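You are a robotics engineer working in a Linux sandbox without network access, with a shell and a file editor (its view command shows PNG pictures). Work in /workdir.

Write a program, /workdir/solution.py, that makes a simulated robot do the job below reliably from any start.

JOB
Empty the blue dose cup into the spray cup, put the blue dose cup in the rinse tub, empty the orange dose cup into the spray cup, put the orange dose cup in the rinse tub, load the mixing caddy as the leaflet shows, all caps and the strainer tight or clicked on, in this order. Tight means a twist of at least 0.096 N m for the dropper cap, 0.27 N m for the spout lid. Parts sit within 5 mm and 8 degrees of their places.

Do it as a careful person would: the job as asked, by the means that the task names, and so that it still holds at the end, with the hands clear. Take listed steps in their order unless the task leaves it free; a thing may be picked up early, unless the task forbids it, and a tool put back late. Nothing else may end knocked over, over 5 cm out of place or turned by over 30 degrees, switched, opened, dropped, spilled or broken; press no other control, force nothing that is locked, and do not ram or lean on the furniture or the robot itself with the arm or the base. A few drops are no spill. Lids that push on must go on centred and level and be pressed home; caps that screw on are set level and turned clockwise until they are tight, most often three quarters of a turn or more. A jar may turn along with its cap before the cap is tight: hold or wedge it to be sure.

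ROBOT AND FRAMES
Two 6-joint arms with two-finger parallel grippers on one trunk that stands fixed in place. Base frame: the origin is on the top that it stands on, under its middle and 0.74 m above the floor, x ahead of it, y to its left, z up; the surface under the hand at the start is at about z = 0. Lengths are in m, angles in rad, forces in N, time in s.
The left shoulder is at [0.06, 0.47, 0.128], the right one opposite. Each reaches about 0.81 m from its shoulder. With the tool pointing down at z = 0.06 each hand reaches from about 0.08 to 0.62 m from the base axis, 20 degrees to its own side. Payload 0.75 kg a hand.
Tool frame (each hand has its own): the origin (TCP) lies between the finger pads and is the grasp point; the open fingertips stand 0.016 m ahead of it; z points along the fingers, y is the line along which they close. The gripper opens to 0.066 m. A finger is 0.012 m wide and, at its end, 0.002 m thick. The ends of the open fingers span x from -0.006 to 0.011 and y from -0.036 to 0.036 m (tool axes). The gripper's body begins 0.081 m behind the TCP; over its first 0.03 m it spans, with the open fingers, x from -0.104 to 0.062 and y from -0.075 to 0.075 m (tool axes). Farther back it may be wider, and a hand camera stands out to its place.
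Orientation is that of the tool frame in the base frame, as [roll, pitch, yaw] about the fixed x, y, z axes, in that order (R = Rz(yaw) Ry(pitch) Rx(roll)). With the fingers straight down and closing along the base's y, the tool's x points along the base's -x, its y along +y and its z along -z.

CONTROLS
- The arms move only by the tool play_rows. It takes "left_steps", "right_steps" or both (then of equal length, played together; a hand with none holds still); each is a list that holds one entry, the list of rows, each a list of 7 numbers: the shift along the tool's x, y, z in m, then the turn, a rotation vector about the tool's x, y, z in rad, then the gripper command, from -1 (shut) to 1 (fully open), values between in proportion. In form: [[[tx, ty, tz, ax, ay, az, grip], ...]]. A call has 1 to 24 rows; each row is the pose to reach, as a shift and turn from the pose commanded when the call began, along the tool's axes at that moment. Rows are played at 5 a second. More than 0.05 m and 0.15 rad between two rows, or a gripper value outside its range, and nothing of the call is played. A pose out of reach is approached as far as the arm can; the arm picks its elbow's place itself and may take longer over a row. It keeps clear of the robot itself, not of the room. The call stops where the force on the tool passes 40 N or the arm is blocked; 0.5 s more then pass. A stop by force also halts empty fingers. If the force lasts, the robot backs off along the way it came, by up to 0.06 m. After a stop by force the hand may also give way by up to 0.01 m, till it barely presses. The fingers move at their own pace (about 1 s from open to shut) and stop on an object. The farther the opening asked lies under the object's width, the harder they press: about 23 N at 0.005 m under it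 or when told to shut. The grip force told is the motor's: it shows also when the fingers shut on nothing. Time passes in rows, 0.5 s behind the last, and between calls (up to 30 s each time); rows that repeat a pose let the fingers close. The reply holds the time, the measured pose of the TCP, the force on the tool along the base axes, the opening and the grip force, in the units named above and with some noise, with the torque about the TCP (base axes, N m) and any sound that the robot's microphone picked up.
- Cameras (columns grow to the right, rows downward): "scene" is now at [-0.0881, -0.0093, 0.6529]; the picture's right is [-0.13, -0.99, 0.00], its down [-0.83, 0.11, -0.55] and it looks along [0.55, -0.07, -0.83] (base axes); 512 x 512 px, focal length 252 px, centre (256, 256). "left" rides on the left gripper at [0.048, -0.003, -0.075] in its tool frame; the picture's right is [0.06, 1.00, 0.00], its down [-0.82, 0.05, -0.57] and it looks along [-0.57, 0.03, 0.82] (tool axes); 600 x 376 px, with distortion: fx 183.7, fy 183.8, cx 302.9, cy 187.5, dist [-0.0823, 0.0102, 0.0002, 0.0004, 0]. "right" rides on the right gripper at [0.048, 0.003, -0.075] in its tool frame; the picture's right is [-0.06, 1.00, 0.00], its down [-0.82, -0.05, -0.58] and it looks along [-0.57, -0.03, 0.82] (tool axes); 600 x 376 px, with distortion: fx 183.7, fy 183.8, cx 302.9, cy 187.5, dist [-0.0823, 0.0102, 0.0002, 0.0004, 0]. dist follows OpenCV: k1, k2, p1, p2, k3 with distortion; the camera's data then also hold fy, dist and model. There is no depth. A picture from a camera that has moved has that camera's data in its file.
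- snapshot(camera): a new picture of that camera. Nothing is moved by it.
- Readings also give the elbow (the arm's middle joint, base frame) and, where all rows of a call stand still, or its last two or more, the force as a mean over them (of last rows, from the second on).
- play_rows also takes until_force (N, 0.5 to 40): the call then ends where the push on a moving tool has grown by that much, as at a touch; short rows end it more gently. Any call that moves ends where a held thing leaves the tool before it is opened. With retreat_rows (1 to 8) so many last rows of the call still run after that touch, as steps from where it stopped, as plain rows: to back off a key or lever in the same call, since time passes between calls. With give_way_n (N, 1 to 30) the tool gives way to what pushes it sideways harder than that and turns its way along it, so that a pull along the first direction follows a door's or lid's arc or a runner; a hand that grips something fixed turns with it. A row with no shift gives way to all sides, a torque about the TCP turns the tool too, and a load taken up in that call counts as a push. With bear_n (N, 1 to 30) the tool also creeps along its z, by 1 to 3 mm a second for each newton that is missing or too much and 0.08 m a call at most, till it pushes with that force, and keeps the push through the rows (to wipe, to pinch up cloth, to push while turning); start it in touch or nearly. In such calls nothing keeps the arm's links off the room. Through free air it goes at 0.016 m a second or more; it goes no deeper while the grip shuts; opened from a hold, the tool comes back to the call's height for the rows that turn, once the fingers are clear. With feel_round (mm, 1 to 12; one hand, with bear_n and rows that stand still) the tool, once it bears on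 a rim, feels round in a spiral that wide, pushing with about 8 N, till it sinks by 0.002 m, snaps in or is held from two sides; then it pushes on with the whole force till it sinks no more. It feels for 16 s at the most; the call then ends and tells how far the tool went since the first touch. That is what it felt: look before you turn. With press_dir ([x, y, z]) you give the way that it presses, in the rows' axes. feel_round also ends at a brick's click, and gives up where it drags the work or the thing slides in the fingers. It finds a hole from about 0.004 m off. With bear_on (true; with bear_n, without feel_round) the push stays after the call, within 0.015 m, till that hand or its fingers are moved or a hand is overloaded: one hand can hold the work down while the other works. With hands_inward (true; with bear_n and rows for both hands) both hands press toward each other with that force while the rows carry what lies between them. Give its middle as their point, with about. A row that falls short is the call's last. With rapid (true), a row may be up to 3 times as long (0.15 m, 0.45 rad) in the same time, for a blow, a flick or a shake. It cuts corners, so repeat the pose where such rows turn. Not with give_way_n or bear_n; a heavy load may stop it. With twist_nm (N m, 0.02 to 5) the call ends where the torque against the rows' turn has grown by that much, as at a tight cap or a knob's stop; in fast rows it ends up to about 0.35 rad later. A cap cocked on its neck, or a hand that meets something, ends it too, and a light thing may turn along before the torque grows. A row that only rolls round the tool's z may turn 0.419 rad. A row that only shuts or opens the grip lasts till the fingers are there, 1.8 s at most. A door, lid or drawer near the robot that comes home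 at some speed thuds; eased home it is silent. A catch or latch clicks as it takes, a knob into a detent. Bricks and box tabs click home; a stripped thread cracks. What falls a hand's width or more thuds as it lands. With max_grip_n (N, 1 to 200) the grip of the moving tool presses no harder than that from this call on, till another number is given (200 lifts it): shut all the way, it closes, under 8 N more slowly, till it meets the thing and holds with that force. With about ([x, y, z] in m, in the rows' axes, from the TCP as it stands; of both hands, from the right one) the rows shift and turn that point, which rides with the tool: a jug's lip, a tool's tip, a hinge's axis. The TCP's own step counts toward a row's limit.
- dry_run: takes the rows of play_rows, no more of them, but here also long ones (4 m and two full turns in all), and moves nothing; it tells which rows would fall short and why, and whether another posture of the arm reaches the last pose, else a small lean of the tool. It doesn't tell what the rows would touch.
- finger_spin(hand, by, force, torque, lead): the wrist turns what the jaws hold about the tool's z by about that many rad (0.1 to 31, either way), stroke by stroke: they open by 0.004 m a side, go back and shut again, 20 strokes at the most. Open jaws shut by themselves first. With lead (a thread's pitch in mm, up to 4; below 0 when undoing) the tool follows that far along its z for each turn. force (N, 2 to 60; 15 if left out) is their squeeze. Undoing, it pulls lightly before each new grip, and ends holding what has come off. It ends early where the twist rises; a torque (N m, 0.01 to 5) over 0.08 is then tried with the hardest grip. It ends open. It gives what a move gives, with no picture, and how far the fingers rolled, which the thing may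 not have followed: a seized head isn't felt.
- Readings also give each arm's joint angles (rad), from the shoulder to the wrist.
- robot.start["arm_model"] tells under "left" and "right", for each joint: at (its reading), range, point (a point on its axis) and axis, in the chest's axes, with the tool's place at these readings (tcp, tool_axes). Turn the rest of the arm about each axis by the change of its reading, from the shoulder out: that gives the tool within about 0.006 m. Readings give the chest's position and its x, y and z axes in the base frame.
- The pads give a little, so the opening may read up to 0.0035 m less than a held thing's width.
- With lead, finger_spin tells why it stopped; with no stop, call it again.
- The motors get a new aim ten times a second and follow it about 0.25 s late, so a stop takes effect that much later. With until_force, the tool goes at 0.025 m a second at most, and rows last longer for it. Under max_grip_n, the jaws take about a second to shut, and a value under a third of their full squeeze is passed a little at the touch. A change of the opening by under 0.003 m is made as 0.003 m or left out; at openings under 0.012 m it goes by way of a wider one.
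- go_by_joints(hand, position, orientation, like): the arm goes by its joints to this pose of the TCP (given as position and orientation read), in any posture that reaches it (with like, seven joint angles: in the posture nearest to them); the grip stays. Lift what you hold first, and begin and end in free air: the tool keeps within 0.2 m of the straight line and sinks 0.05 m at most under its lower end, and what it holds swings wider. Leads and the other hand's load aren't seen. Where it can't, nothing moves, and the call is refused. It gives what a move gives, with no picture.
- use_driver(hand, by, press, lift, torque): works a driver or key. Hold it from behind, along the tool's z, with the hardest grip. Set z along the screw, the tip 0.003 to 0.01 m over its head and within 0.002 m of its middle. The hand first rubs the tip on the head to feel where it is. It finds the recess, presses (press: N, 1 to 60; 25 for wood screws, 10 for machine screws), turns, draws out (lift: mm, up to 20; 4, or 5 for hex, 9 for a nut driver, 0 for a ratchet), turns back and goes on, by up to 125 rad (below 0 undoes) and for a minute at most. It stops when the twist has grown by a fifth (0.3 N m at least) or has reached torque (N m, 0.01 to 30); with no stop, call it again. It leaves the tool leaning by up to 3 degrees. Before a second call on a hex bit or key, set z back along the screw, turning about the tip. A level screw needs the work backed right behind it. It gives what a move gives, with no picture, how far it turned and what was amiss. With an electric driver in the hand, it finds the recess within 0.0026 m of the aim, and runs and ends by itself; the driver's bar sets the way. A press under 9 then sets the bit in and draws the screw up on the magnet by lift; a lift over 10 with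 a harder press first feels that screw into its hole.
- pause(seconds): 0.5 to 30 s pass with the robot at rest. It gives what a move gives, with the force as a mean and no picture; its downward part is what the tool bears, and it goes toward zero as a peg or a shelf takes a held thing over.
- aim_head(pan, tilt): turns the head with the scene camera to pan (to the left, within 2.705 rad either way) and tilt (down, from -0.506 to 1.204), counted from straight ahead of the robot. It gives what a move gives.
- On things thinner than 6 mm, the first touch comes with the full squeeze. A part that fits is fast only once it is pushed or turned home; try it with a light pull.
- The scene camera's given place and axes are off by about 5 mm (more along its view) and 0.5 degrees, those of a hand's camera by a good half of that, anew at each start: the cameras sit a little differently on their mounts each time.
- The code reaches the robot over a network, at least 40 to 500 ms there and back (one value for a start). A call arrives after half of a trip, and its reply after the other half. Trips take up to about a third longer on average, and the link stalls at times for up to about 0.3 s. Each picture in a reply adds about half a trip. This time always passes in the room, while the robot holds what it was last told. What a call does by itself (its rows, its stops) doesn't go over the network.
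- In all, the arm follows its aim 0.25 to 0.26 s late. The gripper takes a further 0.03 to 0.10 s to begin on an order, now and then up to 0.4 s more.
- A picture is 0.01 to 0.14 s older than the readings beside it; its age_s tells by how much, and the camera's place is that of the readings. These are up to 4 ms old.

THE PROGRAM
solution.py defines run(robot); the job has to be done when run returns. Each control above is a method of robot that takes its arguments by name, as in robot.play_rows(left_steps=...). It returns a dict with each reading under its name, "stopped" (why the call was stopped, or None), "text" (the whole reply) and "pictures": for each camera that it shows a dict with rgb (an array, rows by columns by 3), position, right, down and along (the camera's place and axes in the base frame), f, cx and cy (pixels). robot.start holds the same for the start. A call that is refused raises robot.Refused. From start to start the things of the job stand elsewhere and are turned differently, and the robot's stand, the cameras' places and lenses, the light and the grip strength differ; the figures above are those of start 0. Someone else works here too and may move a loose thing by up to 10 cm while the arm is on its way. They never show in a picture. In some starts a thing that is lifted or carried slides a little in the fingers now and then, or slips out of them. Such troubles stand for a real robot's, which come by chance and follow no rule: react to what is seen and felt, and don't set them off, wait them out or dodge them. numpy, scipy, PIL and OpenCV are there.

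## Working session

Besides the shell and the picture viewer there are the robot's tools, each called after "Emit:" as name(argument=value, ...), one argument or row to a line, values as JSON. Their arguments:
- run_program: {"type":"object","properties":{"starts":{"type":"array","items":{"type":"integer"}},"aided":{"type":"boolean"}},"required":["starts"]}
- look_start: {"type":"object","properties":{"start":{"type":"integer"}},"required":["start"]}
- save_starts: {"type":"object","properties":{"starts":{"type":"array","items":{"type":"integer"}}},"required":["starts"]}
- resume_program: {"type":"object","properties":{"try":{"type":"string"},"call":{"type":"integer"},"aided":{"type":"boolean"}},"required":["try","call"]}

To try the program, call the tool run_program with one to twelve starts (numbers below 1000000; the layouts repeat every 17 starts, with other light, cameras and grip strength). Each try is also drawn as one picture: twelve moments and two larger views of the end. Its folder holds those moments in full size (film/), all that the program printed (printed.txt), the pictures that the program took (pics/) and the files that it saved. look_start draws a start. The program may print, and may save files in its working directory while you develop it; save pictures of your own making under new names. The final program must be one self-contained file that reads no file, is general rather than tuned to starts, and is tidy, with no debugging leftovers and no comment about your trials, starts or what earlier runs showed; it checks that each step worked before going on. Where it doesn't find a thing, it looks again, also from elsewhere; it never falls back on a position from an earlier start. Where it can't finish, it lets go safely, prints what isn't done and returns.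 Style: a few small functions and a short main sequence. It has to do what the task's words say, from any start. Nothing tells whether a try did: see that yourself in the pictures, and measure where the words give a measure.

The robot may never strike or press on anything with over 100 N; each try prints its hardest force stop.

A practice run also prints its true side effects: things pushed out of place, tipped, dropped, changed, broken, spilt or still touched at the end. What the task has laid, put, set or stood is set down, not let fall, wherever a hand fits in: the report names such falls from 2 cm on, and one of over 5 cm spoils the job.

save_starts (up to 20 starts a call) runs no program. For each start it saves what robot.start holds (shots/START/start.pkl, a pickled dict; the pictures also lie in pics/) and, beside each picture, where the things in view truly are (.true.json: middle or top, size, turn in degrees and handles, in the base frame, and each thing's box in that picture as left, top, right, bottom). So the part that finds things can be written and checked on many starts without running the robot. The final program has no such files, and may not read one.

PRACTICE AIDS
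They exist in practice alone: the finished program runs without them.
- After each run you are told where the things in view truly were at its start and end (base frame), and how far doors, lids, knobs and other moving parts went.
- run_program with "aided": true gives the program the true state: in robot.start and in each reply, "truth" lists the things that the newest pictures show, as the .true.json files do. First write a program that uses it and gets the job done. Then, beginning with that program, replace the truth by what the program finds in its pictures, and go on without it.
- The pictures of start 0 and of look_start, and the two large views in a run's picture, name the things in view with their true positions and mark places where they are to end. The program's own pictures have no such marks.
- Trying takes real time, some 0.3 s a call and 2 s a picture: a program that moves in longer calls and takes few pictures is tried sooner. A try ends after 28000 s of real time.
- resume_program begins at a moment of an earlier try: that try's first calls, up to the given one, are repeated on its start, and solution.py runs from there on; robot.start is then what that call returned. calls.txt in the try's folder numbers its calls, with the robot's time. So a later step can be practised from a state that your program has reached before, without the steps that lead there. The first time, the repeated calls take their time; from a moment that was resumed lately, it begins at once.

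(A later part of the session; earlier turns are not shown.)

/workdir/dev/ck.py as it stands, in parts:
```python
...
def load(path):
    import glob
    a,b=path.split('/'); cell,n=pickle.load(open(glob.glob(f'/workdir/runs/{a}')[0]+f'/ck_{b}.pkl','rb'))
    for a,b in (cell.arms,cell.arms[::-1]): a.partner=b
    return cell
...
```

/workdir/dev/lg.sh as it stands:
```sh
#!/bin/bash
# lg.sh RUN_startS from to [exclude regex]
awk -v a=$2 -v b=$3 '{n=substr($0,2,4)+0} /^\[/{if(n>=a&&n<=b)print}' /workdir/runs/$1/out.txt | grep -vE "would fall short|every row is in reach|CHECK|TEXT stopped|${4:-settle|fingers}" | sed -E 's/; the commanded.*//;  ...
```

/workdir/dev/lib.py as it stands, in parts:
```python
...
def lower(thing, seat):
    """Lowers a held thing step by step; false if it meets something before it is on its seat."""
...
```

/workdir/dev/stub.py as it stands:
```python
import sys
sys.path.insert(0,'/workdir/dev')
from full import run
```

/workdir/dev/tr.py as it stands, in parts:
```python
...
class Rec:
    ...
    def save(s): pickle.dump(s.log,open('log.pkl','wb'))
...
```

View /workdir/runs/047_start88/film.png

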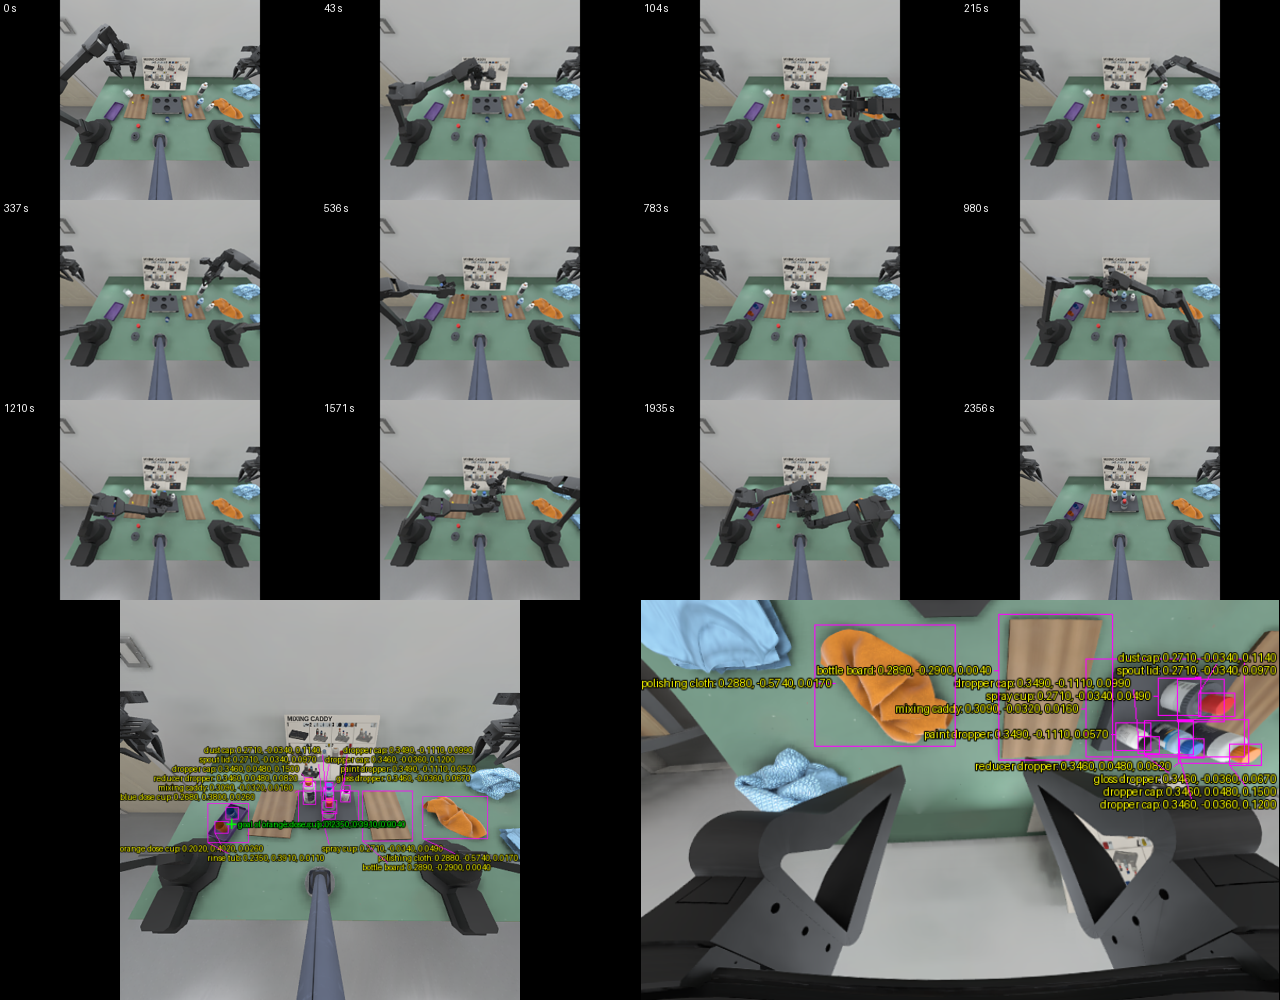

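```bash
cd /workdir/runs/047_start88; ls film; ls pics | wc -l; ls pics | head -12; ls pics | grep scene | grep png | tr '\n' ' '; python3 - <<'E'
from PIL import Image, ImageDraw
import glob
fs=sorted(glob.glob('film/*.png'))
ims=[]
for f in fs[:12]:
    im=Image.open(f).convert('RGB'); w,h=im.size
    c=im.crop((int(w*.38),int(h*.40),int(w*.68),int(h*.66))).resize((400,346),Image.LANCZOS)
    d=ImageDraw.Draw(c); d.text((4,4),f,fill=(255,255,0))
    for x in (100,300): d.line((x,0,x,346),fill=(255,0,255))
    d.line((0,235,400,235),fill=(255,0,255))
    ims.append(c)
S=Image.new('RGB',(1600,346*3))
for i,c in enumerate(ims): S.paste(c,(400*(i%4),346*(i//4)))
S.save('/tmp/b.png')
E
```

```text
00_0s.png
01_43s.png
02_104s.png
03_215s.png
04_337s.png
05_536s.png
06_783s.png
07_980s.png
08_1210s.png
09_1571s.png
10_1935s.png
11_2356s.png
524
000_left.json
000_left.png
000_right.json
000_right.png
000_scene.json
000_scene.png
006_scene.json
006_scene.png
009_left.json
009_left.png
012_left.json
012_left.png
000_scene.png 006_scene.png 098_scene.png 125_scene.png 
```

View /tmp/b.png

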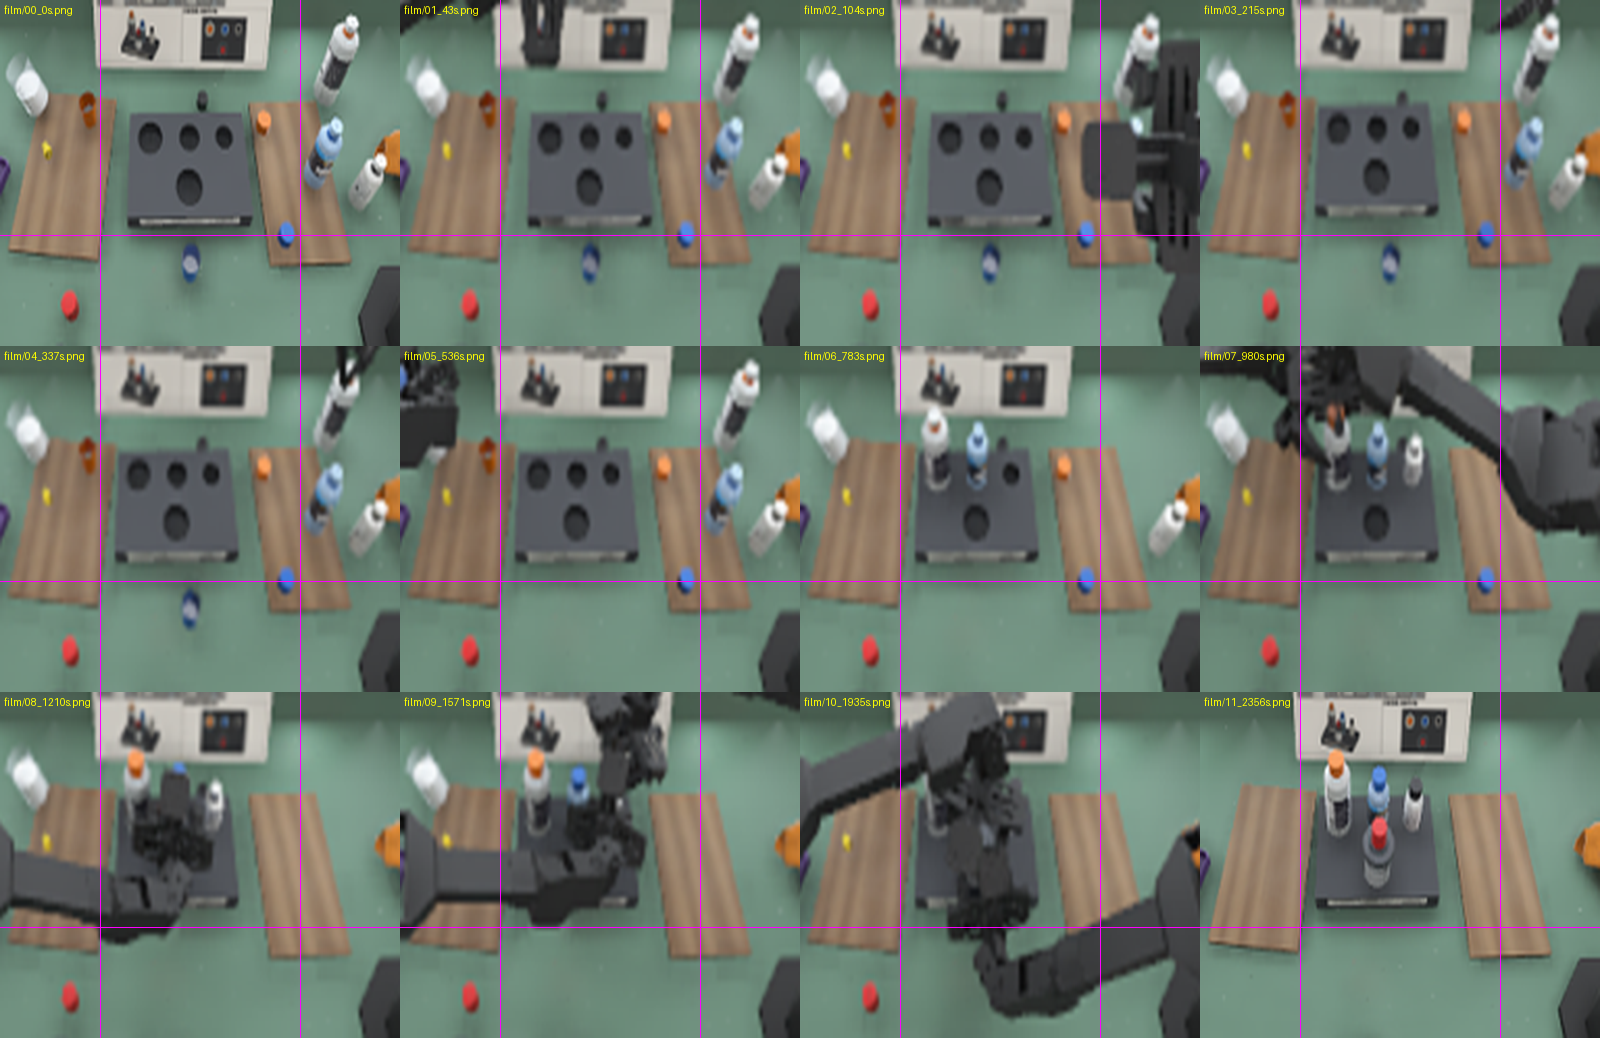

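```bash
cd /workdir/runs/047_start88; python3 - <<'E'
import json,glob,re
t={int(l.split()[0]):float(l.split()[1]) for l in open('calls.txt')}
snaps=[int(l.split()[0]) for l in open('calls.txt') if 'snapshot' in l]
fs=sorted(glob.glob('pics/*.json'))
print(json.load(open(fs[8])).keys())
for f in fs[:48]:
    j=json.load(open(f)); print(f, j.get('clock',j.get('time')), [round(x,3) for x in j['position']])
print([(n,t[n]) for n in snaps[:46]])
E
cd /workdir; grep -n "def click_on" -A48 src/p8*.py
```

```text
dict_keys(['position', 'right', 'down', 'along', 'f', 'cx', 'cy', 'fy', 'dist', 'model', 'age_s'])
pics/000_left.json None [0.251, 0.189, 0.413]
pics/000_right.json None [0.253, -0.467, 0.402]
pics/000_scene.json None [-0.086, 0.001, 0.654]
pics/006_scene.json None [-0.086, 0.001, 0.654]
pics/009_left.json None [0.301, 0.261, 0.293]
pics/012_left.json None [0.386, 0.279, 0.325]
pics/016_left.json None [0.326, 0.374, 0.328]
pics/019_left.json None [0.329, 0.304, 0.248]
pics/023_left.json None [0.172, 0.039, 0.319]
pics/026_left.json None [0.3, 0.076, 0.315]
pics/028_left.json None [0.325, 0.074, 0.376]
pics/032_left.json None [0.353, 0.27, 0.404]
pics/036_right.json None [0.304, -0.264, 0.293]
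pics/039_right.json None [0.388, -0.28, 0.327]
pics/043_right.json None [0.326, -0.378, 0.325]
pics/046_right.json None [0.329, -0.309, 0.247]
pics/048_right.json None [0.202, -0.067, 0.319]
pics/051_right.json None [0.202, -0.046, 0.26]
pics/055_right.json None [0.129, -0.033, 0.324]
pics/059_right.json None [0.115, -0.275, 0.33]
pics/064_right.json None [0.291, -0.456, 0.25]
pics/066_right.json None [0.315, -0.424, 0.246]
pics/069_right.json None [0.354, -0.407, 0.295]
pics/071_right.json None [0.342, -0.444, 0.288]
pics/074_right.json None [0.298, -0.403, 0.273]
pics/076_right.json None [0.335, -0.417, 0.263]
pics/079_right.json None [0.266, -0.291, 0.162]
pics/081_right.json None [0.196, -0.284, 0.179]
pics/083_right.json None [0.195, -0.284, 0.179]
pics/086_right.json None [0.309, -0.28, 0.165]
pics/088_right.json None [0.284, -0.225, 0.161]
pics/090_right.json None [0.289, -0.226, 0.161]
pics/093_right.json None [0.306, -0.128, 0.134]
pics/095_right.json None [0.322, -0.162, 0.129]
pics/098_scene.json None [-0.086, 0.001, 0.654]
pics/1001_right.json None [0.136, -0.048, 0.047]
pics/1005_right.json None [0.33, -0.169, 0.215]
pics/1008_right.json None [0.358, -0.194, 0.176]
pics/100_right.json None [0.393, -0.255, 0.272]
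pics/1012_left.json None [0.227, 0.169, 0.102]
pics/1015_left.json None [0.238, 0.176, 0.081]
pics/1019_left.json None [0.251, 0.186, 0.081]
pics/1022_left.json None [0.28, -0.032, 0.249]
pics/102_right.json None [0.389, -0.288, 0.253]
pics/1030_right.json None [0.32, -0.12, 0.232]
pics/1039_left.json None [0.315, 0.002, 0.246]
pics/1043_right.json None [0.25, -0.066, 0.245]
pics/1054_left.json None [0.128, 0.235, 0.142]
[(5, 6.2), (7, 11.7), (9, 16.9), (12, 25.9), (14, 30.1), (17, 37.7), (19, 42.6), (21, 47.0), (24, 54.3), (27, 60.4), (29, 65.8), (32, 74.7), (34, 79.0), (36, 83.7), (38, 88.6), (41, 98.4), (44, 105.2), (47, 142.6), (49, 147.5), (51, 151.1), (53, 155.8), (55, 159.5), (57, 164.4), (59, 168.2), (61, 172.4), (63, 175.0), (65, 177.6), (67, 182.2), (69, 184.6), (71, 187.3), (73, 192.8), (75, 199.8), (77, 203.7), (79, 209.4), (81, 214.7), (83, 219.5), (85, 225.7), (88, 234.0), (90, 240.4), (92, 245.8), (94, 252.8), (96, 258.4), (98, 264.9), (100, 268.2), (103, 275.4), (106, 285.1)]
177:def click_on(cell, part, seat):
178-    """Sets a part in its place and presses it home."""
179-    before = cell.arms[0].snaps
180-
181-    def snapped():
182-        return cell.arms[0].snaps > before
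183-
184-    put(cell, part, seat)
185-    press(cell, part, snapped)
186-    if not (snapped() or inspect(cell, part) > SURE_SHARE and seat.miss(part)[Z] < -2 * MM):
187-        raise Trouble(f"the {part.name} does not click on")
```

```bash
cd /workdir; sed -n 150,187p src/p8*.py; cd runs/047_start90; ls pics | grep png | sort -n | tail -22 | tr '\n' ' '; cd ../047_start88; python3 - <<'E'
from PIL import Image, ImageDraw
import glob,json,numpy as np
fs=sorted(glob.glob('pics/*_right.png'),key=lambda f:int(f.split('/')[1].split('_')[0]))
fs=[f for f in fs if 55<=int(f.split('/')[1].split('_')[0])<=108]
print(fs)
S=Image.new('RGB',(1600,251*((len(fs)+3)//4)))
for i,f in enumerate(fs):
    im=Image.open(f).convert('RGB'); j=json.load(open(f[:-3]+'json')); d=ImageDraw.Draw(im)
    p=np.array(j['position']); R=np.array([j['right'],j['down'],j['along']])
    for cx,cy,col in ((0.293,-0.058,(255,0,0)),(0.309,-0.032,(0,255,0))):
        for a in np.linspace(0,6.28,30):
            for hx,hy,r in ((-.0375,0,.027),(.0375,.08,.022),(.0375,-.004,.02),(.0375,-.08,.017)):
                q=R@(np.array([cx+hx+r*np.cos(a),cy+hy+r*np.sin(a),.032])-p)
                if q[2]>.02:
                    x,y=q[:2]/q[2]; r2=x*x+y*y; k=1+j['dist'][0]*r2+j['dist'][1]*r2*r2
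                    if r2<4: d.ellipse((j['cx']+j['f']*x*k-1,j['cy']+j['f']*y*k-1,j['cx']+j['f']*x*k+1,j['cy']+j['f']*y*k+1),fill=col)
    im=im.resize((400,251)); ImageDraw.Draw(im).text((4,4),f,fill=(255,255,0)); S.paste(im,(400*(i%4),251*(i//4)))
S.save('/tmp/b.png')
E
```

```text
        put(cell, cap, seat)
    screw_on(cell, jar, cap)
    jar.name = "capped " + jar.name
    world.unsettle(jar)
    del world.things[cap.name]


def press(cell, part, snapped):
    """Pushes on a part's top with the shut fingertips, harder and harder until it has snapped home."""
    world = cell.world
    holds = [shift(z=part.shape.height) @ turn(Y, np.pi + lean * DEG) @ FINGERTIPS for lean in (0, 12, -12, 24, -24)]
    costs = np.array([[holding_costs(world, arm, part, Seat(None, part.pose), hold, AJAR) + number / 2
                       for number, hold in enumerate(holds)] for arm in world.arms])
    if not np.isfinite(costs.min()):
        raise Trouble(f"neither hand can press on the {part.name}")
    side, number, azimuth = np.unravel_index(costs.argmin(), costs.shape)
    arm, hold = world.arms[side], AZIMUTHS[azimuth] @ holds[number]
    hover(cell, arm, part, hold)
    for force in 8, 14, 19, 24, 28:
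        home = snapped()
        arm.go([arm.joints_to(shift(z=-2 * MM) @ part.pose @ hold)], 0.004, push=-force * UP)
        if home:
            break
    part.jostle()
    lift_off(cell, arm)


def click_on(cell, part, seat):
    """Sets a part in its place and presses it home."""
    before = cell.arms[0].snaps

    def snapped():
        return cell.arms[0].snaps > before

    put(cell, part, seat)
    press(cell, part, snapped)
    if not (snapped() or inspect(cell, part) > SURE_SHARE and seat.miss(part)[Z] < -2 * MM):
        raise Trouble(f"the {part.name} does not click on")
1054_right.png 1064_left.png 1069_left.png 1080_left.png 1082_left.png 1086_left.png 1090_left.png 1095_right.png 1107_left.png 1112_left.png 1120_left.png 1122_left.png 1126_right.png 1128_right.png 1132_right.png 1134_right.png 1137_left.png 1139_left.png 1143_left.png 1145_left.png 1148_left.png 1150_left.png ['pics/055_right.png', 'pics/059_right.png', 'pics/064_right.png', 'pics/066_right.png', 'pics/069_right.png', 'pics/071_right.png', 'pics/074_right.png', 'pics/076_right.png', 'pics/079_right.png', 'pics/081_right.png', 'pics/083_right.png', 'pics/086_right.png', 'pics/088_right.png', 'pics/090_right.png', 'pics/093_right.png', 'pics/095_right.png', 'pics/100_right.png', 'pics/102_right.png', 'pics/105_right.png', 'pics/107_right.png']
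```

View /tmp/b.png

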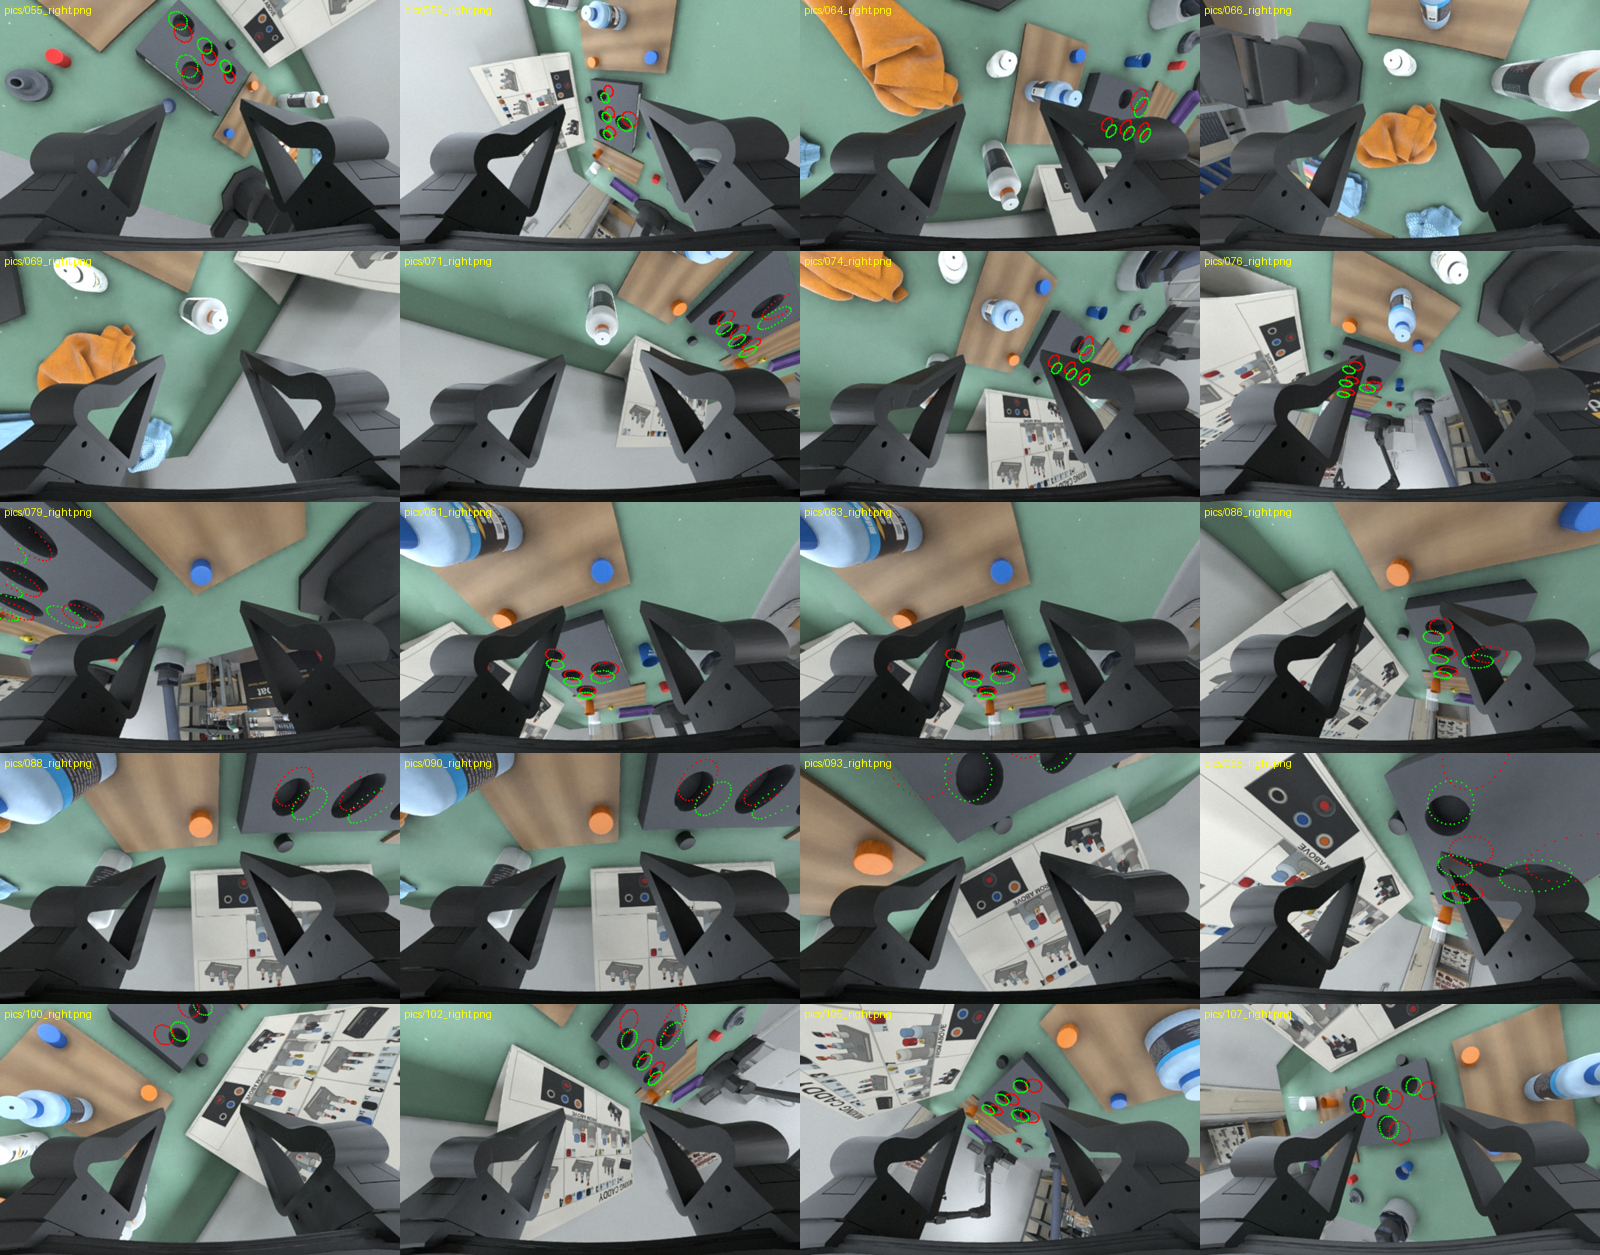

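```bash
cd /workdir/runs/047_start88; python3 - <<'E'
import json,numpy as np
# camera in tool frame (start 0 figures)
cp=np.array([0.048,0.003,-0.075]); Rc=np.array([[-0.06,1,0],[-0.82,-0.05,-0.58],[-0.57,-0.03,0.82]])
for n in ('088','090','093','095','100'):
    j=json.load(open(f'pics/{n}_right.json')); Rb=np.array([j['right'],j['down'],j['along']])
    R=Rb.T@Rc; p=np.array(j['position'])-R@cp
    tips=[p+R@np.array([0.003,s*0.035,0.016]) for s in (-1,1)]
    print(n,'tcp',p.round(3),'z-axis',R[:,2].round(2),'tips',[t.round(3) for t in tips])
E
sed -n 60,80p calls.txt; cd /workdir; grep -n "def viewpoint" -B2 -A45 src/p*.py | head -130
```

```text
088 tcp [ 0.357 -0.228  0.109] z-axis [ 0.37 -0.01 -0.93] tips [array([ 0.36 , -0.263,  0.094]), array([ 0.359, -0.193,  0.093])]
090 tcp [ 0.362 -0.229  0.109] z-axis [ 0.37 -0.01 -0.93] tips [array([ 0.365, -0.264,  0.093]), array([ 0.365, -0.194,  0.092])]
093 tcp [ 0.384 -0.124  0.092] z-axis [ 0.51  0.3  -0.81] tips [array([ 0.385, -0.15 ,  0.063]), array([ 0.394, -0.086,  0.092])]
095 tcp [ 0.369 -0.097  0.09 ] z-axis [ 0.52  0.29 -0.81] tips [array([ 0.406, -0.106,  0.091]), array([ 0.347, -0.084,  0.06 ])]
100 tcp [ 0.424 -0.245  0.189] z-axis [-0.    0.54 -0.85] tips [array([ 0.397, -0.256,  0.164]), array([ 0.447, -0.214,  0.19 ])]
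60 172.4 s play_rows
61 172.4 s snapshot
62 174.9 s play_rows
63 175.0 s snapshot
64 177.6 s play_rows
65 177.6 s snapshot
66 182.1 s play_rows
67 182.2 s snapshot
68 184.5 s play_rows
69 184.6 s snapshot
70 187.2 s play_rows
71 187.3 s snapshot
72 192.8 s play_rows
73 192.8 s snapshot
74 199.7 s play_rows
75 199.8 s snapshot
76 203.6 s play_rows
77 203.7 s snapshot
78 209.3 s play_rows
79 209.4 s snapshot
80 214.7 s play_rows
src/p5_motion.py-224-
src/p5_motion.py-225-
src/p5_motion.py:226:def viewpoints(world, arm, target, distance, earlier, side):
src/p5_motion.py-227-    """Joint readings from which the hand's camera sees a point, from a given side, and if possible unlike earlier ones."""
src/p5_motion.py-228-    tilt, heading, roll, farther = grid(np.array([5, 20, 35, 50, 62, 75]) * DEG, np.arange(0, 360, 30) * DEG,
src/p5_motion.py-229-                                        np.arange(0, 360, 45) * DEG, [1, 1.4, 2]).T
src/p5_motion.py-230-    q = arm.joints_to(shift(*target) @ turn(Z, heading) @ turn(Y, np.pi - tilt) @ turn(Z, roll) @ shift(-0.02, 0, -distance * farther))
src/p5_motion.py-231-    costs = effort(arm.q, q) + 8 * farther + np.where((limit_room(q) > 0.05) & (np.abs(q[:, 3::2]) < (1.7, 2.3)).all(-1), 0, np.inf)
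src/p5_motion.py-232-    if side is not None:
src/p5_motion.py-233-        costs[unit(arm.camera_at(q)[:, :3, 3] - target) @ side < 0.65] = np.inf
src/p5_motion.py-234-    if len(earlier):
src/p5_motion.py-235-        costs -= 2 * norm(q[:, None] - np.array(earlier)).min(-1).clip(0, 1.5)
src/p5_motion.py-236-    bodies = [(shape, pose) for shape, pose in world.bodies() + arm.partner.bodies()
src/p5_motion.py-237-              if shape.distance(carry(inverse(pose), target[None])) > 0.012]
src/p5_motion.py-238-    for candidate in q[cheapest(costs)]:
src/p5_motion.py-239-        if not hidden(arm.camera_at(candidate)[:3, 3], target[None], bodies, 0.01)[0] and room(world, arm, candidate) > 0.02:
src/p5_motion.py-240-            yield candidate
```

```bash
cd /workdir/dev; export OMP_NUM_THREADS=1; cat tw.py | head -30; python3 - <<'E'
import pickle,glob,re
for run in sorted(glob.glob('../runs/044_start*')):
    L=pickle.load(open(run+'/log.pkl','rb'))
    out=[]
    for n,e in enumerate(L):
        r=e[-1] if isinstance(e,(tuple,list)) else e
        if not isinstance(r,dict): continue
        if 'snap' in r.get('text','').lower().replace('snapshot',''): out.append(f'SNAP@{n}')
        for t in r.get('truth',[]) or []:
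            if t.get('name')=='dust cap':
                z=t.get('middle',[0,0,0])[2]
                if .105<z<.135: out.append(f'{z}')
    print(run[-11:],' '.join(out))
E
```

```text
import re,sys,glob,ast,pickle,numpy as np
for d in sorted(glob.glob(f'/workdir/runs/{sys.argv[1]}_start*')):
    out=[]; cur=None
    for l in open(d+'/out.txt'):
        if 'screw_on' in l:
            nm=l.split('screw_on')[1].split()[0]
            if not cur or cur['n']!=nm: cur={'n':nm,'rel':[],'res':[],'cnt':[]}; out.append(cur)
        m=re.search(r'stroke (\d+) .* resisted (\w+) .* tilt \S+ (\(.*?\)) (\(.*\))',l)
        if m:
            c,j=ast.literal_eval(m.group(3)),ast.literal_eval(m.group(4)); cur['rel'].append(c[1]-j[1]); cur['res'].append(m.group(2)=='True'); cur['cnt'].append(int(m.group(1)))
    s=[]
    for c in out:
        dl=-((np.diff(c['rel'])+180)%360-180)
        s.append(f"{c['n'][:5]} {c['cnt'][0]*10}+{dl.sum():.0f} last {dl[-2:].round().astype(int).tolist()} early {sum(c['res'][:-2])}")
    print(d[-7:],' | '.join(s))
044_start51 SNAP@964 SNAP@1005
044_start52 SNAP@970 SNAP@1013
044_start54 SNAP@883 SNAP@931
044_start55 SNAP@1034 SNAP@1137
044_start56 SNAP@973 SNAP@1012
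044_start57 SNAP@1085 SNAP@1135
044_start58 SNAP@888 SNAP@930
044_start59 SNAP@944 SNAP@991
044_start60 SNAP@968 SNAP@1012
044_start63 SNAP@1059 SNAP@1104
044_start64 SNAP@916 SNAP@953
044_start67 SNAP@1031 SNAP@1135
```

```bash
cd /workdir/dev; export OMP_NUM_THREADS=1; python3 - <<'E'
import pickle
L=pickle.load(open('../runs/044_start51/log.pkl','rb'))
e=L[1001]; print(type(e), len(e)); r=e[-1]; print(r.keys() if isinstance(r,dict) else r)
E
W=220 bash lg.sh 044_start51 985 1012; grep -n "truth" stub.py | head
```

```text
<class 'tuple'> 3
dict_keys(['stopped', 'text', 'clock', 'left_position', 'left_orientation', 'left_contact_force', 'left_ft_torque', 'left_width', 'left_finger_force', 'left_joint angles', 'left_elbow', 'right_position', 'right_orientation', 'right_contact_force', 'right_ft_torque', 'right_width', 'right_finger_force', 'right_joint angles', 'right_elbow', "right joints allow a turn about the tool's z of", 'chest position', 'chest axes', 'head pan, tilt', 'truth'])
[ 985] look right dus_cap:97(0.8,1.7) strai:92(1.4,0.1)
[ 985] lower dust cap seat(capped spray cup,[ 0.3 -0.099 0.105])
[ 993] -> True
[ 993] let_go dust cap capped spray cup
[ 997] look left dus_cap:96(1.6,0.4)
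[1000] press dust cap function
[1002] look right dus_cap:95
[1005] TEXT heard: snap
[1008] STEP 18 keep the reducer in the caddy real 1832
[1008] find capped reducer
[1008] inspect capped reducer
[1010] look right 
[1012] look right dus_cap:95(1.3,0.1)
[1012] -> 1.225
[1012] INSPECTED capped reducer 1.23 agree 0.90 rate 0.51 base [-4.5 -1. -2.5]
```

```bash
cd /workdir/dev; export OMP_NUM_THREADS=1; python3 - <<'E'
import pickle,glob,re
first=True
for run in sorted(glob.glob('../runs/04[34]_start*')):
    try: L=pickle.load(open(run+'/log.pkl','rb'))
    except Exception as e: continue
    out=[]
    for n,e in enumerate(L):
        r=e[-1]
        if not isinstance(r,dict): continue
        if 'snap' in r.get('text','').lower().replace('snapshot',''): out.append(f'SNAP')
        T=r.get('truth') or []
        if isinstance(T,dict): T=[x for v in T.values() for x in (v if isinstance(v,list) else [v])]
        for t in T:
            if 'dust cap' in str(t)[:60]:
                if first: print(t); first=False
                z=t.get('middle',[0,0,0])[2]
                if .105<z<.128 and (not out or out[-1]!=f'{z}'): out.append(f'{z}')
    print(run[-11:],' '.join(out))
E
```

```text
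{'name': 'dust cap', 'centre': [0.362, 0.37, 0.022], 'size': [0.028, 0.028, 0.028], 'yaw': -151.0, 'tilt': 0, 'foot_top_z': [0.008, 0.036]}
043_start19 SNAP SNAP
043_start27 SNAP SNAP
043_start30 
043_start36 SNAP SNAP
043_start38 
043_start39 SNAP SNAP
043_start40 SNAP SNAP
043_start45 SNAP SNAP
043_start46 SNAP SNAP
043_start48 SNAP SNAP
043_start49 SNAP SNAP
043_start50 SNAP SNAP
044_start51 SNAP SNAP
044_start52 SNAP SNAP
044_start54 SNAP SNAP
044_start55 SNAP SNAP
044_start56 SNAP SNAP
044_start57 SNAP SNAP
044_start58 SNAP SNAP
044_start59 SNAP SNAP
044_start60 SNAP SNAP
044_start63 SNAP SNAP
044_start64 SNAP SNAP
044_start67 SNAP SNAP
```

```bash
cd /workdir/dev; export OMP_NUM_THREADS=1; python3 - <<'E'
import pickle,glob,re
for run in sorted(glob.glob('../runs/04[1-4]_start*')):
    try: L=pickle.load(open(run+'/log.pkl','rb'))
    except Exception as e: continue
    out=[]
    for n,e in enumerate(L):
        r=e[-1]
        if not isinstance(r,dict): continue
        if 'snap' in r.get('text','').lower().replace('snapshot',''): out.append(f'SNAP')
        T=r.get('truth') or []
        if isinstance(T,dict): T=[x for v in T.values() for x in (v if isinstance(v,list) else [v])]
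        for t in T:
            if t.get('name')=='dust cap':
                z=t['centre'][2]
                if .105<z<.124 and (not out or out[-1]!=f'{z}'): out.append(f'{z}')
    if out: print(run[-11:],' '.join(out))
E
```

```text
041_start20 SNAP 0.117 0.115 SNAP 0.114
041_start21 SNAP 0.12 0.115 SNAP 0.114
041_start22 SNAP
041_start28 SNAP 0.122 0.118 0.119 0.115 SNAP 0.114
041_start29 SNAP 0.123 0.116 0.115 SNAP 0.114
041_start31 SNAP 0.118 0.115 SNAP 0.114
041_start32 SNAP 0.12 0.117 0.115 SNAP 0.114
041_start34 SNAP 0.116 0.115 SNAP 0.114
041_start35 SNAP 0.115 SNAP 0.114
041_start40 SNAP 0.122 0.115 SNAP 0.115
041_start42 SNAP 0.123 0.118 0.115 SNAP 0.114
042_start22 SNAP 0.107 0.118 0.117 0.118 0.115 SNAP 0.114
042_start33 SNAP 0.12 0.115 SNAP 0.114
042_start34 SNAP 0.118 0.115 SNAP 0.114
042_start36 SNAP 0.123 0.115 SNAP 0.114
042_start37 SNAP 0.115 0.116 0.115 SNAP 0.114
042_start40 SNAP 0.118 0.116 0.117 0.115 SNAP 0.114
042_start41 SNAP 0.123 0.119 0.121 0.115 0.114 SNAP 0.114
042_start42 SNAP 0.122 0.117 0.118 0.115 SNAP 0.114
042_start43 SNAP 0.122 0.116 0.115 SNAP 0.114
042_start44 SNAP 0.12 0.119 0.115 SNAP 0.114
042_start47 SNAP 0.122 0.117 0.115 SNAP 0.114
043_start19 SNAP 0.116 0.115 SNAP 0.114
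043_start27 SNAP 0.122 0.119 0.115 SNAP 0.114
043_start36 SNAP 0.116 0.117 0.115 SNAP 0.114
043_start39 SNAP 0.111 0.116 0.115 SNAP 0.115
043_start40 SNAP 0.119 0.116 0.117 0.115 SNAP 0.114
043_start45 SNAP 0.123 0.118 0.119 0.115 SNAP 0.114
043_start46 SNAP 0.118 0.119 0.115 SNAP 0.114
043_start48 SNAP 0.118 0.115 0.116 0.115 SNAP 0.114
043_start49 SNAP 0.122 0.116 0.115 SNAP 0.114
043_start50 SNAP 0.12 0.118 0.115 SNAP 0.114
044_start51 SNAP 0.12 0.117 0.118 0.115 SNAP 0.114
044_start52 SNAP 0.12 0.116 0.117 0.115 SNAP 0.114
044_start54 SNAP 0.121 0.118 0.115 SNAP 0.114
044_start55 SNAP 0.117 0.121 0.118 0.119 0.115 SNAP 0.114
044_start56 SNAP 0.123 0.117 0.115 SNAP 0.114
044_start57 SNAP 0.123 0.119 0.115 SNAP 0.114
044_start58 SNAP 0.122 0.118 0.115 SNAP 0.114
044_start59 SNAP 0.122 0.117 0.115 SNAP 0.114
044_start60 SNAP 0.115 SNAP 0.114
044_start63 SNAP 0.122 0.117 0.115 SNAP 0.114 0.113 0.114
044_start64 SNAP 0.123 0.117 0.115 SNAP 0.114
044_start67 SNAP 0.119 0.115 SNAP 0.114
```

```bash
cd /workdir/dev; export OMP_NUM_THREADS=1; python3 - <<'E'
import glob
for run in ['../runs/044_start51']+sorted(glob.glob('../runs/04[57]_start*')):
    C=[l.split() for l in open(run+'/calls.txt')]
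    t=[float(c[1]) for c in C]; k=[c[3] for c in C]
    s=''.join('|' if k[i]=='snapshot' else f' {t[i]-t[i-1]:.1f}' for i in range(len(C)-48,len(C)-18))
    print(run[-11:],s)
E
cd ..; grep -n "class Seat" -A32 src/p*.py | cut -d- -f3- ; grep -n '"dust cap"\|"strainer"' src/p*.py; grep -n "snaps" src/p*.py; cat dev/rp.py | head -70
```

```text
044_start51 | 4.2 5.4 0.8 4.4| 2.1 1.8 1.6 1.4 2.0 4.3 3.8| 5.0| 6.5 0.8 3.6| 4.6| 6.5 3.4| 4.8| 6.0 3.5|
045_start53  2.0 1.8 1.6 1.8 2.4| 5.3 5.7 2.0 5.3| 2.3 2.0 1.8 1.6 2.6 5.0 3.3| 5.0| 6.1 4.3| 5.6| 5.1 4.4| 5.0
045_start61  1.7 3.0| 6.2 0.9 4.4 5.3| 2.3 2.0 1.6 1.7 1.5 2.6 4.9 4.1| 5.1| 6.4 1.3 3.9| 5.0| 6.4 3.7| 5.0|
045_start62  2.1 1.8 1.4 1.4 1.4 1.4 1.4 1.6 1.4 2.0 5.2 3.8| 4.8| 6.1 1.0 4.1| 4.8| 6.8 1.0 3.7| 4.7| 6.3 4.0|
045_start65  1.7 1.6 1.5 1.4 1.5 2.0| 4.2 5.7 4.6| 2.0 1.8 1.5 1.4 1.9 4.2 3.9| 4.7| 6.3 1.0 3.5| 4.5| 6.8 3.4|
045_start66  6.3 5.7 3.2 5.7| 3.1 2.1 1.6 1.6 1.7 1.6 1.8 1.7 1.6 2.2 5.5 3.8| 5.1| 6.4 1.0 4.9| 5.0| 6.8 1.8 4.0|
045_start68  1.8 2.4| 6.7 5.7 1.1 4.6| 2.4 2.0 1.6 1.6 1.6 1.9 1.6 2.2 4.4 4.0| 5.2| 6.4 1.2 3.7| 5.0| 6.5 3.5|
045_start69  1.9 1.6 1.7 2.3| 6.1 1.1 4.0 5.4| 2.3 1.9 1.5 1.8 1.8 2.1 5.0 4.1| 5.2| 6.1 1.1 3.7| 4.9| 6.2 3.4|
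045_start71  1.1 5.5 2.9 5.3| 2.4 1.9 1.6 1.6 1.5 1.7 1.5 2.6 4.9 3.9| 4.8| 6.3 1.1 4.1| 4.9| 6.3 1.1 3.6| 5.1|
045_start72  2.0 1.7 1.7 1.6 1.7 2.3| 5.2 4.0 4.6| 2.3 1.9 1.8 1.5 1.9 4.4 3.9| 4.9| 6.4 1.0 3.5| 4.9| 6.1 3.3|
045_start74  0.9 5.2 5.1| 2.1 1.8 1.5 1.6 1.4 2.5 4.9 4.0| 4.8| 6.0 1.2 4.1| 4.8| 6.2 1.0 3.6| 4.7| 6.0 3.9|
045_start76  1.8 2.0 2.5| 6.4 1.6 5.8 3.2 5.1| 2.6 2.1 1.8 2.0 1.8 2.8 4.7 4.3| 5.4| 6.6 1.4 3.8| 5.1| 6.5 3.7|
045_start81  1.7 1.9 2.4| 5.7 5.7 1.3 5.3| 2.4 2.1 1.7 1.6 1.9 1.6 2.7 5.1 4.1| 5.1| 6.7 1.2 4.1| 5.2| 6.3 3.9|
047_start85 | 4.9| 6.1 0.9 3.6| 4.7| 6.2 3.4| 4.7| 5.9 3.7| 4.9| 6.1 3.1| 5.1| 5.5 3.0| 4.8| 6.4
047_start86  1.5 1.7 3.2| 6.0 0.9 4.1 5.2| 2.2 1.9 1.5 1.6 1.5 1.5 2.1 5.0 4.1| 5.2| 6.7 1.1 3.6| 4.9| 6.4 3.5|
047_start87  1.4 1.4 1.8 2.9| 5.1 5.4 1.8 5.1| 2.0 1.9 1.4 1.4 2.0 4.8 3.2| 4.7| 5.6 4.4| 4.9| 6.6 1.8 4.2| 4.7
047_start88  2.0 2.8| 5.8 5.4 2.8 5.1| 2.0 1.9 1.5 1.4 2.4 5.0 3.7| 4.9| 5.9 0.8 3.9| 4.6| 6.0 0.9 3.5| 4.7|
047_start89  1.9 1.7 2.0 2.5| 5.5 4.1 4.7| 2.6 1.9 1.8 1.8 1.8 1.8 2.1 4.6 4.0| 5.3| 6.6 1.2 3.6| 5.1| 6.2 3.6|
047_start90  1.6 1.4 1.6 2.0| 4.5 5.6 2.4 5.5| 2.1 1.8 1.4 1.6 2.4 5.3 3.5| 4.7| 8.1 4.1| 4.6| 6.0 1.0 3.7| 4.5
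047_start91  1.8 1.5 1.5 1.6 2.3| 6.4 5.3 5.1| 2.3 1.8 1.7 1.5 2.5 4.9 3.7| 4.9| 6.0 1.1 4.0| 4.9| 6.0 1.1 3.5|
047_start92  5.8 5.0 5.9| 2.3 1.8 1.5 1.8 1.6 2.1 5.6 3.9| 4.8| 8.0 1.0 4.2| 5.0| 6.2 1.2 3.9| 4.8| 5.7 4.3|
047_start93  1.1 3.6| 4.7| 5.8 3.4| 4.7| 5.8 3.6| 4.7| 6.3 0.9 3.2| 5.1| 5.9 3.0| 4.9| 6.5 5.5| 2.4
047_start94  4.8 5.2 5.8| 2.2 2.0 1.5 1.7 1.5 2.5 5.3 3.8| 5.0| 8.0 0.9 4.2| 5.1| 6.1 0.9 3.8| 4.8| 5.8 4.1|
047_start95  2.5| 6.5 1.1 4.4 5.6| 2.6 2.1 1.9 1.9 1.8 1.6 2.6 5.2 4.4| 5.0| 7.7 1.5 3.9| 5.4| 6.4 3.9| 5.2|
047_start96  1.4 1.6 2.1| 5.5 5.4 5.4 0.9 5.4| 1.9 1.6 1.6 1.4 1.9 5.2 3.7| 4.9| 5.9 0.9 4.1| 4.8| 5.9 1.0 3.6|
src/p7_handling.py:62:class Seat:
    """Where a thing belongs: a pose on another thing, or on the table, and how far it goes in after the first touch."""
    base: Thing
    offset: np.ndarray
    depth: float = 0.0

    @property
    def pose(self):
        return self.base.pose @ self.offset if self.base else self.offset

    def moved(self, step):
        return Seat(self.base, self.offset @ step, self.depth)

    def miss(self, thing):
        """Where a thing's foot is, seen from the seat."""
        return (inverse(self.pose) @ thing.pose)[:3, 3]

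    def holds(self, thing):
        miss = self.miss(thing)
        return (norm(miss[:2]) < (4 if self.depth else 15) * MM and -9 * MM < miss[Z] < 3.5 * MM
                and tilt_of(inverse(self.pose) @ thing.pose) < 6 * DEG and not thing.holder)


@contextmanager
def imagined(thing, seat):
    """Has a thing on a seat for the time being."""
    kept = thing.anchor, thing.holder, thing.base
    thing.anchor, thing.holder, thing.base = seat.offset @ inverse(thing.local_pose) @ thing.anchor, None, seat.base
    yield
    thing.anchor, thing.holder, thing.base = kept


def posture_cost(q):
src/p2b_things.py:47:    "dust cap": plain_cap(13.7, 28.3, RED),
src/p2b_things.py:48:    "strainer": Lathe((0, 0, 0, YELLOW), (6.1, 0, 0.5, YELLOW), (6.1, 13.3, 0, YELLOW), (8.5, 13.3, 0, YELLOW),
src/p6_looking.py:186:    if thing.name in (*DROPPER_CAPS, "dust cap") and not thing.base:
src/p7_handling.py:55:    "strainer": (grips("strainer", 18.5, 12, (45, -45, 55, -55, 35, -35, 0, 80, -80, 100, -100, 135, -135), slack=11)
src/p7_handling.py:56:                 + end_grips("strainer", 13, slack=9)),
src/p7_handling.py:57:    "dust cap": cap_grips("dust cap", 28),
src/p7_handling.py:182:    return seats * (thing.name != "strainer") + lying * bool(lies(thing.pose) or thing.name == "strainer")
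src/p9_job.py:98:    yield "click the strainer in", click_on, world["strainer"], Seat(cup, shift(z=spout - 8.5 * MM), 8.5 * MM)
src/p9_job.py:99:    yield "click the dust cap on", click_on, world["dust cap"], Seat(cup, shift(z=spout - 9 * MM), 18 * MM)
src/p5_motion.py:36:        self.robot, self.opening, self.learned, self.snaps = robot, OPENING, np.zeros((2, 6)), 0
src/p5_motion.py:44:        self.snaps += "snap" in reply["text"].partition("heard:")[2]
src/p6_looking.py:19:        self.view = self.world.view(camera, self.robot.snapshot(camera=camera.name)["pictures"][camera.name])
src/p8_closing.py:179:    before = cell.arms[0].snaps
src/p8_closing.py:182:        return cell.arms[0].snaps > before
# offline replay of a logged run from a checkpoint
from dv import *
import glob,os,copy
class End(BaseException): pass
class Refused(Exception): pass
class Replay:
    Refused=Refused
    def __init__(s,run,n):
        s.d=f'/workdir/runs/{run}'; s.log=pickle.load(open(s.d+'/log.pkl','rb')); s.n=n; s.start=s.log[0][2]
        s.files=sorted((f for f in glob.glob(s.d+'/pics/*.png') if not os.path.basename(f).startswith('000_')),key=lambda f:int(os.path.basename(f).split('_')[0]))
        s.snaps=[i for i,l in enumerate(s.log) if l[0]=='snapshot']
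    def __getattr__(s,name):
        if name.startswith('__'): raise AttributeError(name)
        def f(**k):
            if s.n+1>=len(s.log): raise End('log over')
            if s.log[s.n+1][0]!=name=='go_by_joints': raise Refused()
            if s.log[s.n+1][0]!=name: raise End(f'diverged at {s.n+1}: {name} vs {s.log[s.n+1][0]}')
            s.n+=1; r=dict(s.log[s.n][2])
            if name=='snapshot': r['pictures']={k['camera']:s.picture(s.n)}
            return r
        return f
    def picture(s,n):
        f=s.files[s.snaps.index(n)]; p=json.load(open(f[:-3]+'json')); p['rgb']=cv2.imread(f)[...,::-1].copy(); return p
def resume(run,step):
    cell,n=pickle.load(open(f'/workdir/runs/{run}/ck_{step}.pkl','rb')); R=Replay(run,n); cell.robot=R
    for a in cell.arms: a.robot=R
    for a,b in (cell.arms,cell.arms[::-1]): a.partner=b
    return cell,R
def frozen(cell,*more):
    R=cell.robot; cell.robot=None; st=cell.steps; cell.steps=None; v=cell.view; cell.view=None
    for a in cell.arms: a.robot=None
    s=pickle.dumps((cell,*more)); cell.robot=R; cell.steps=st; cell.view=v
    for a in cell.arms: a.robot=R
    return s
```

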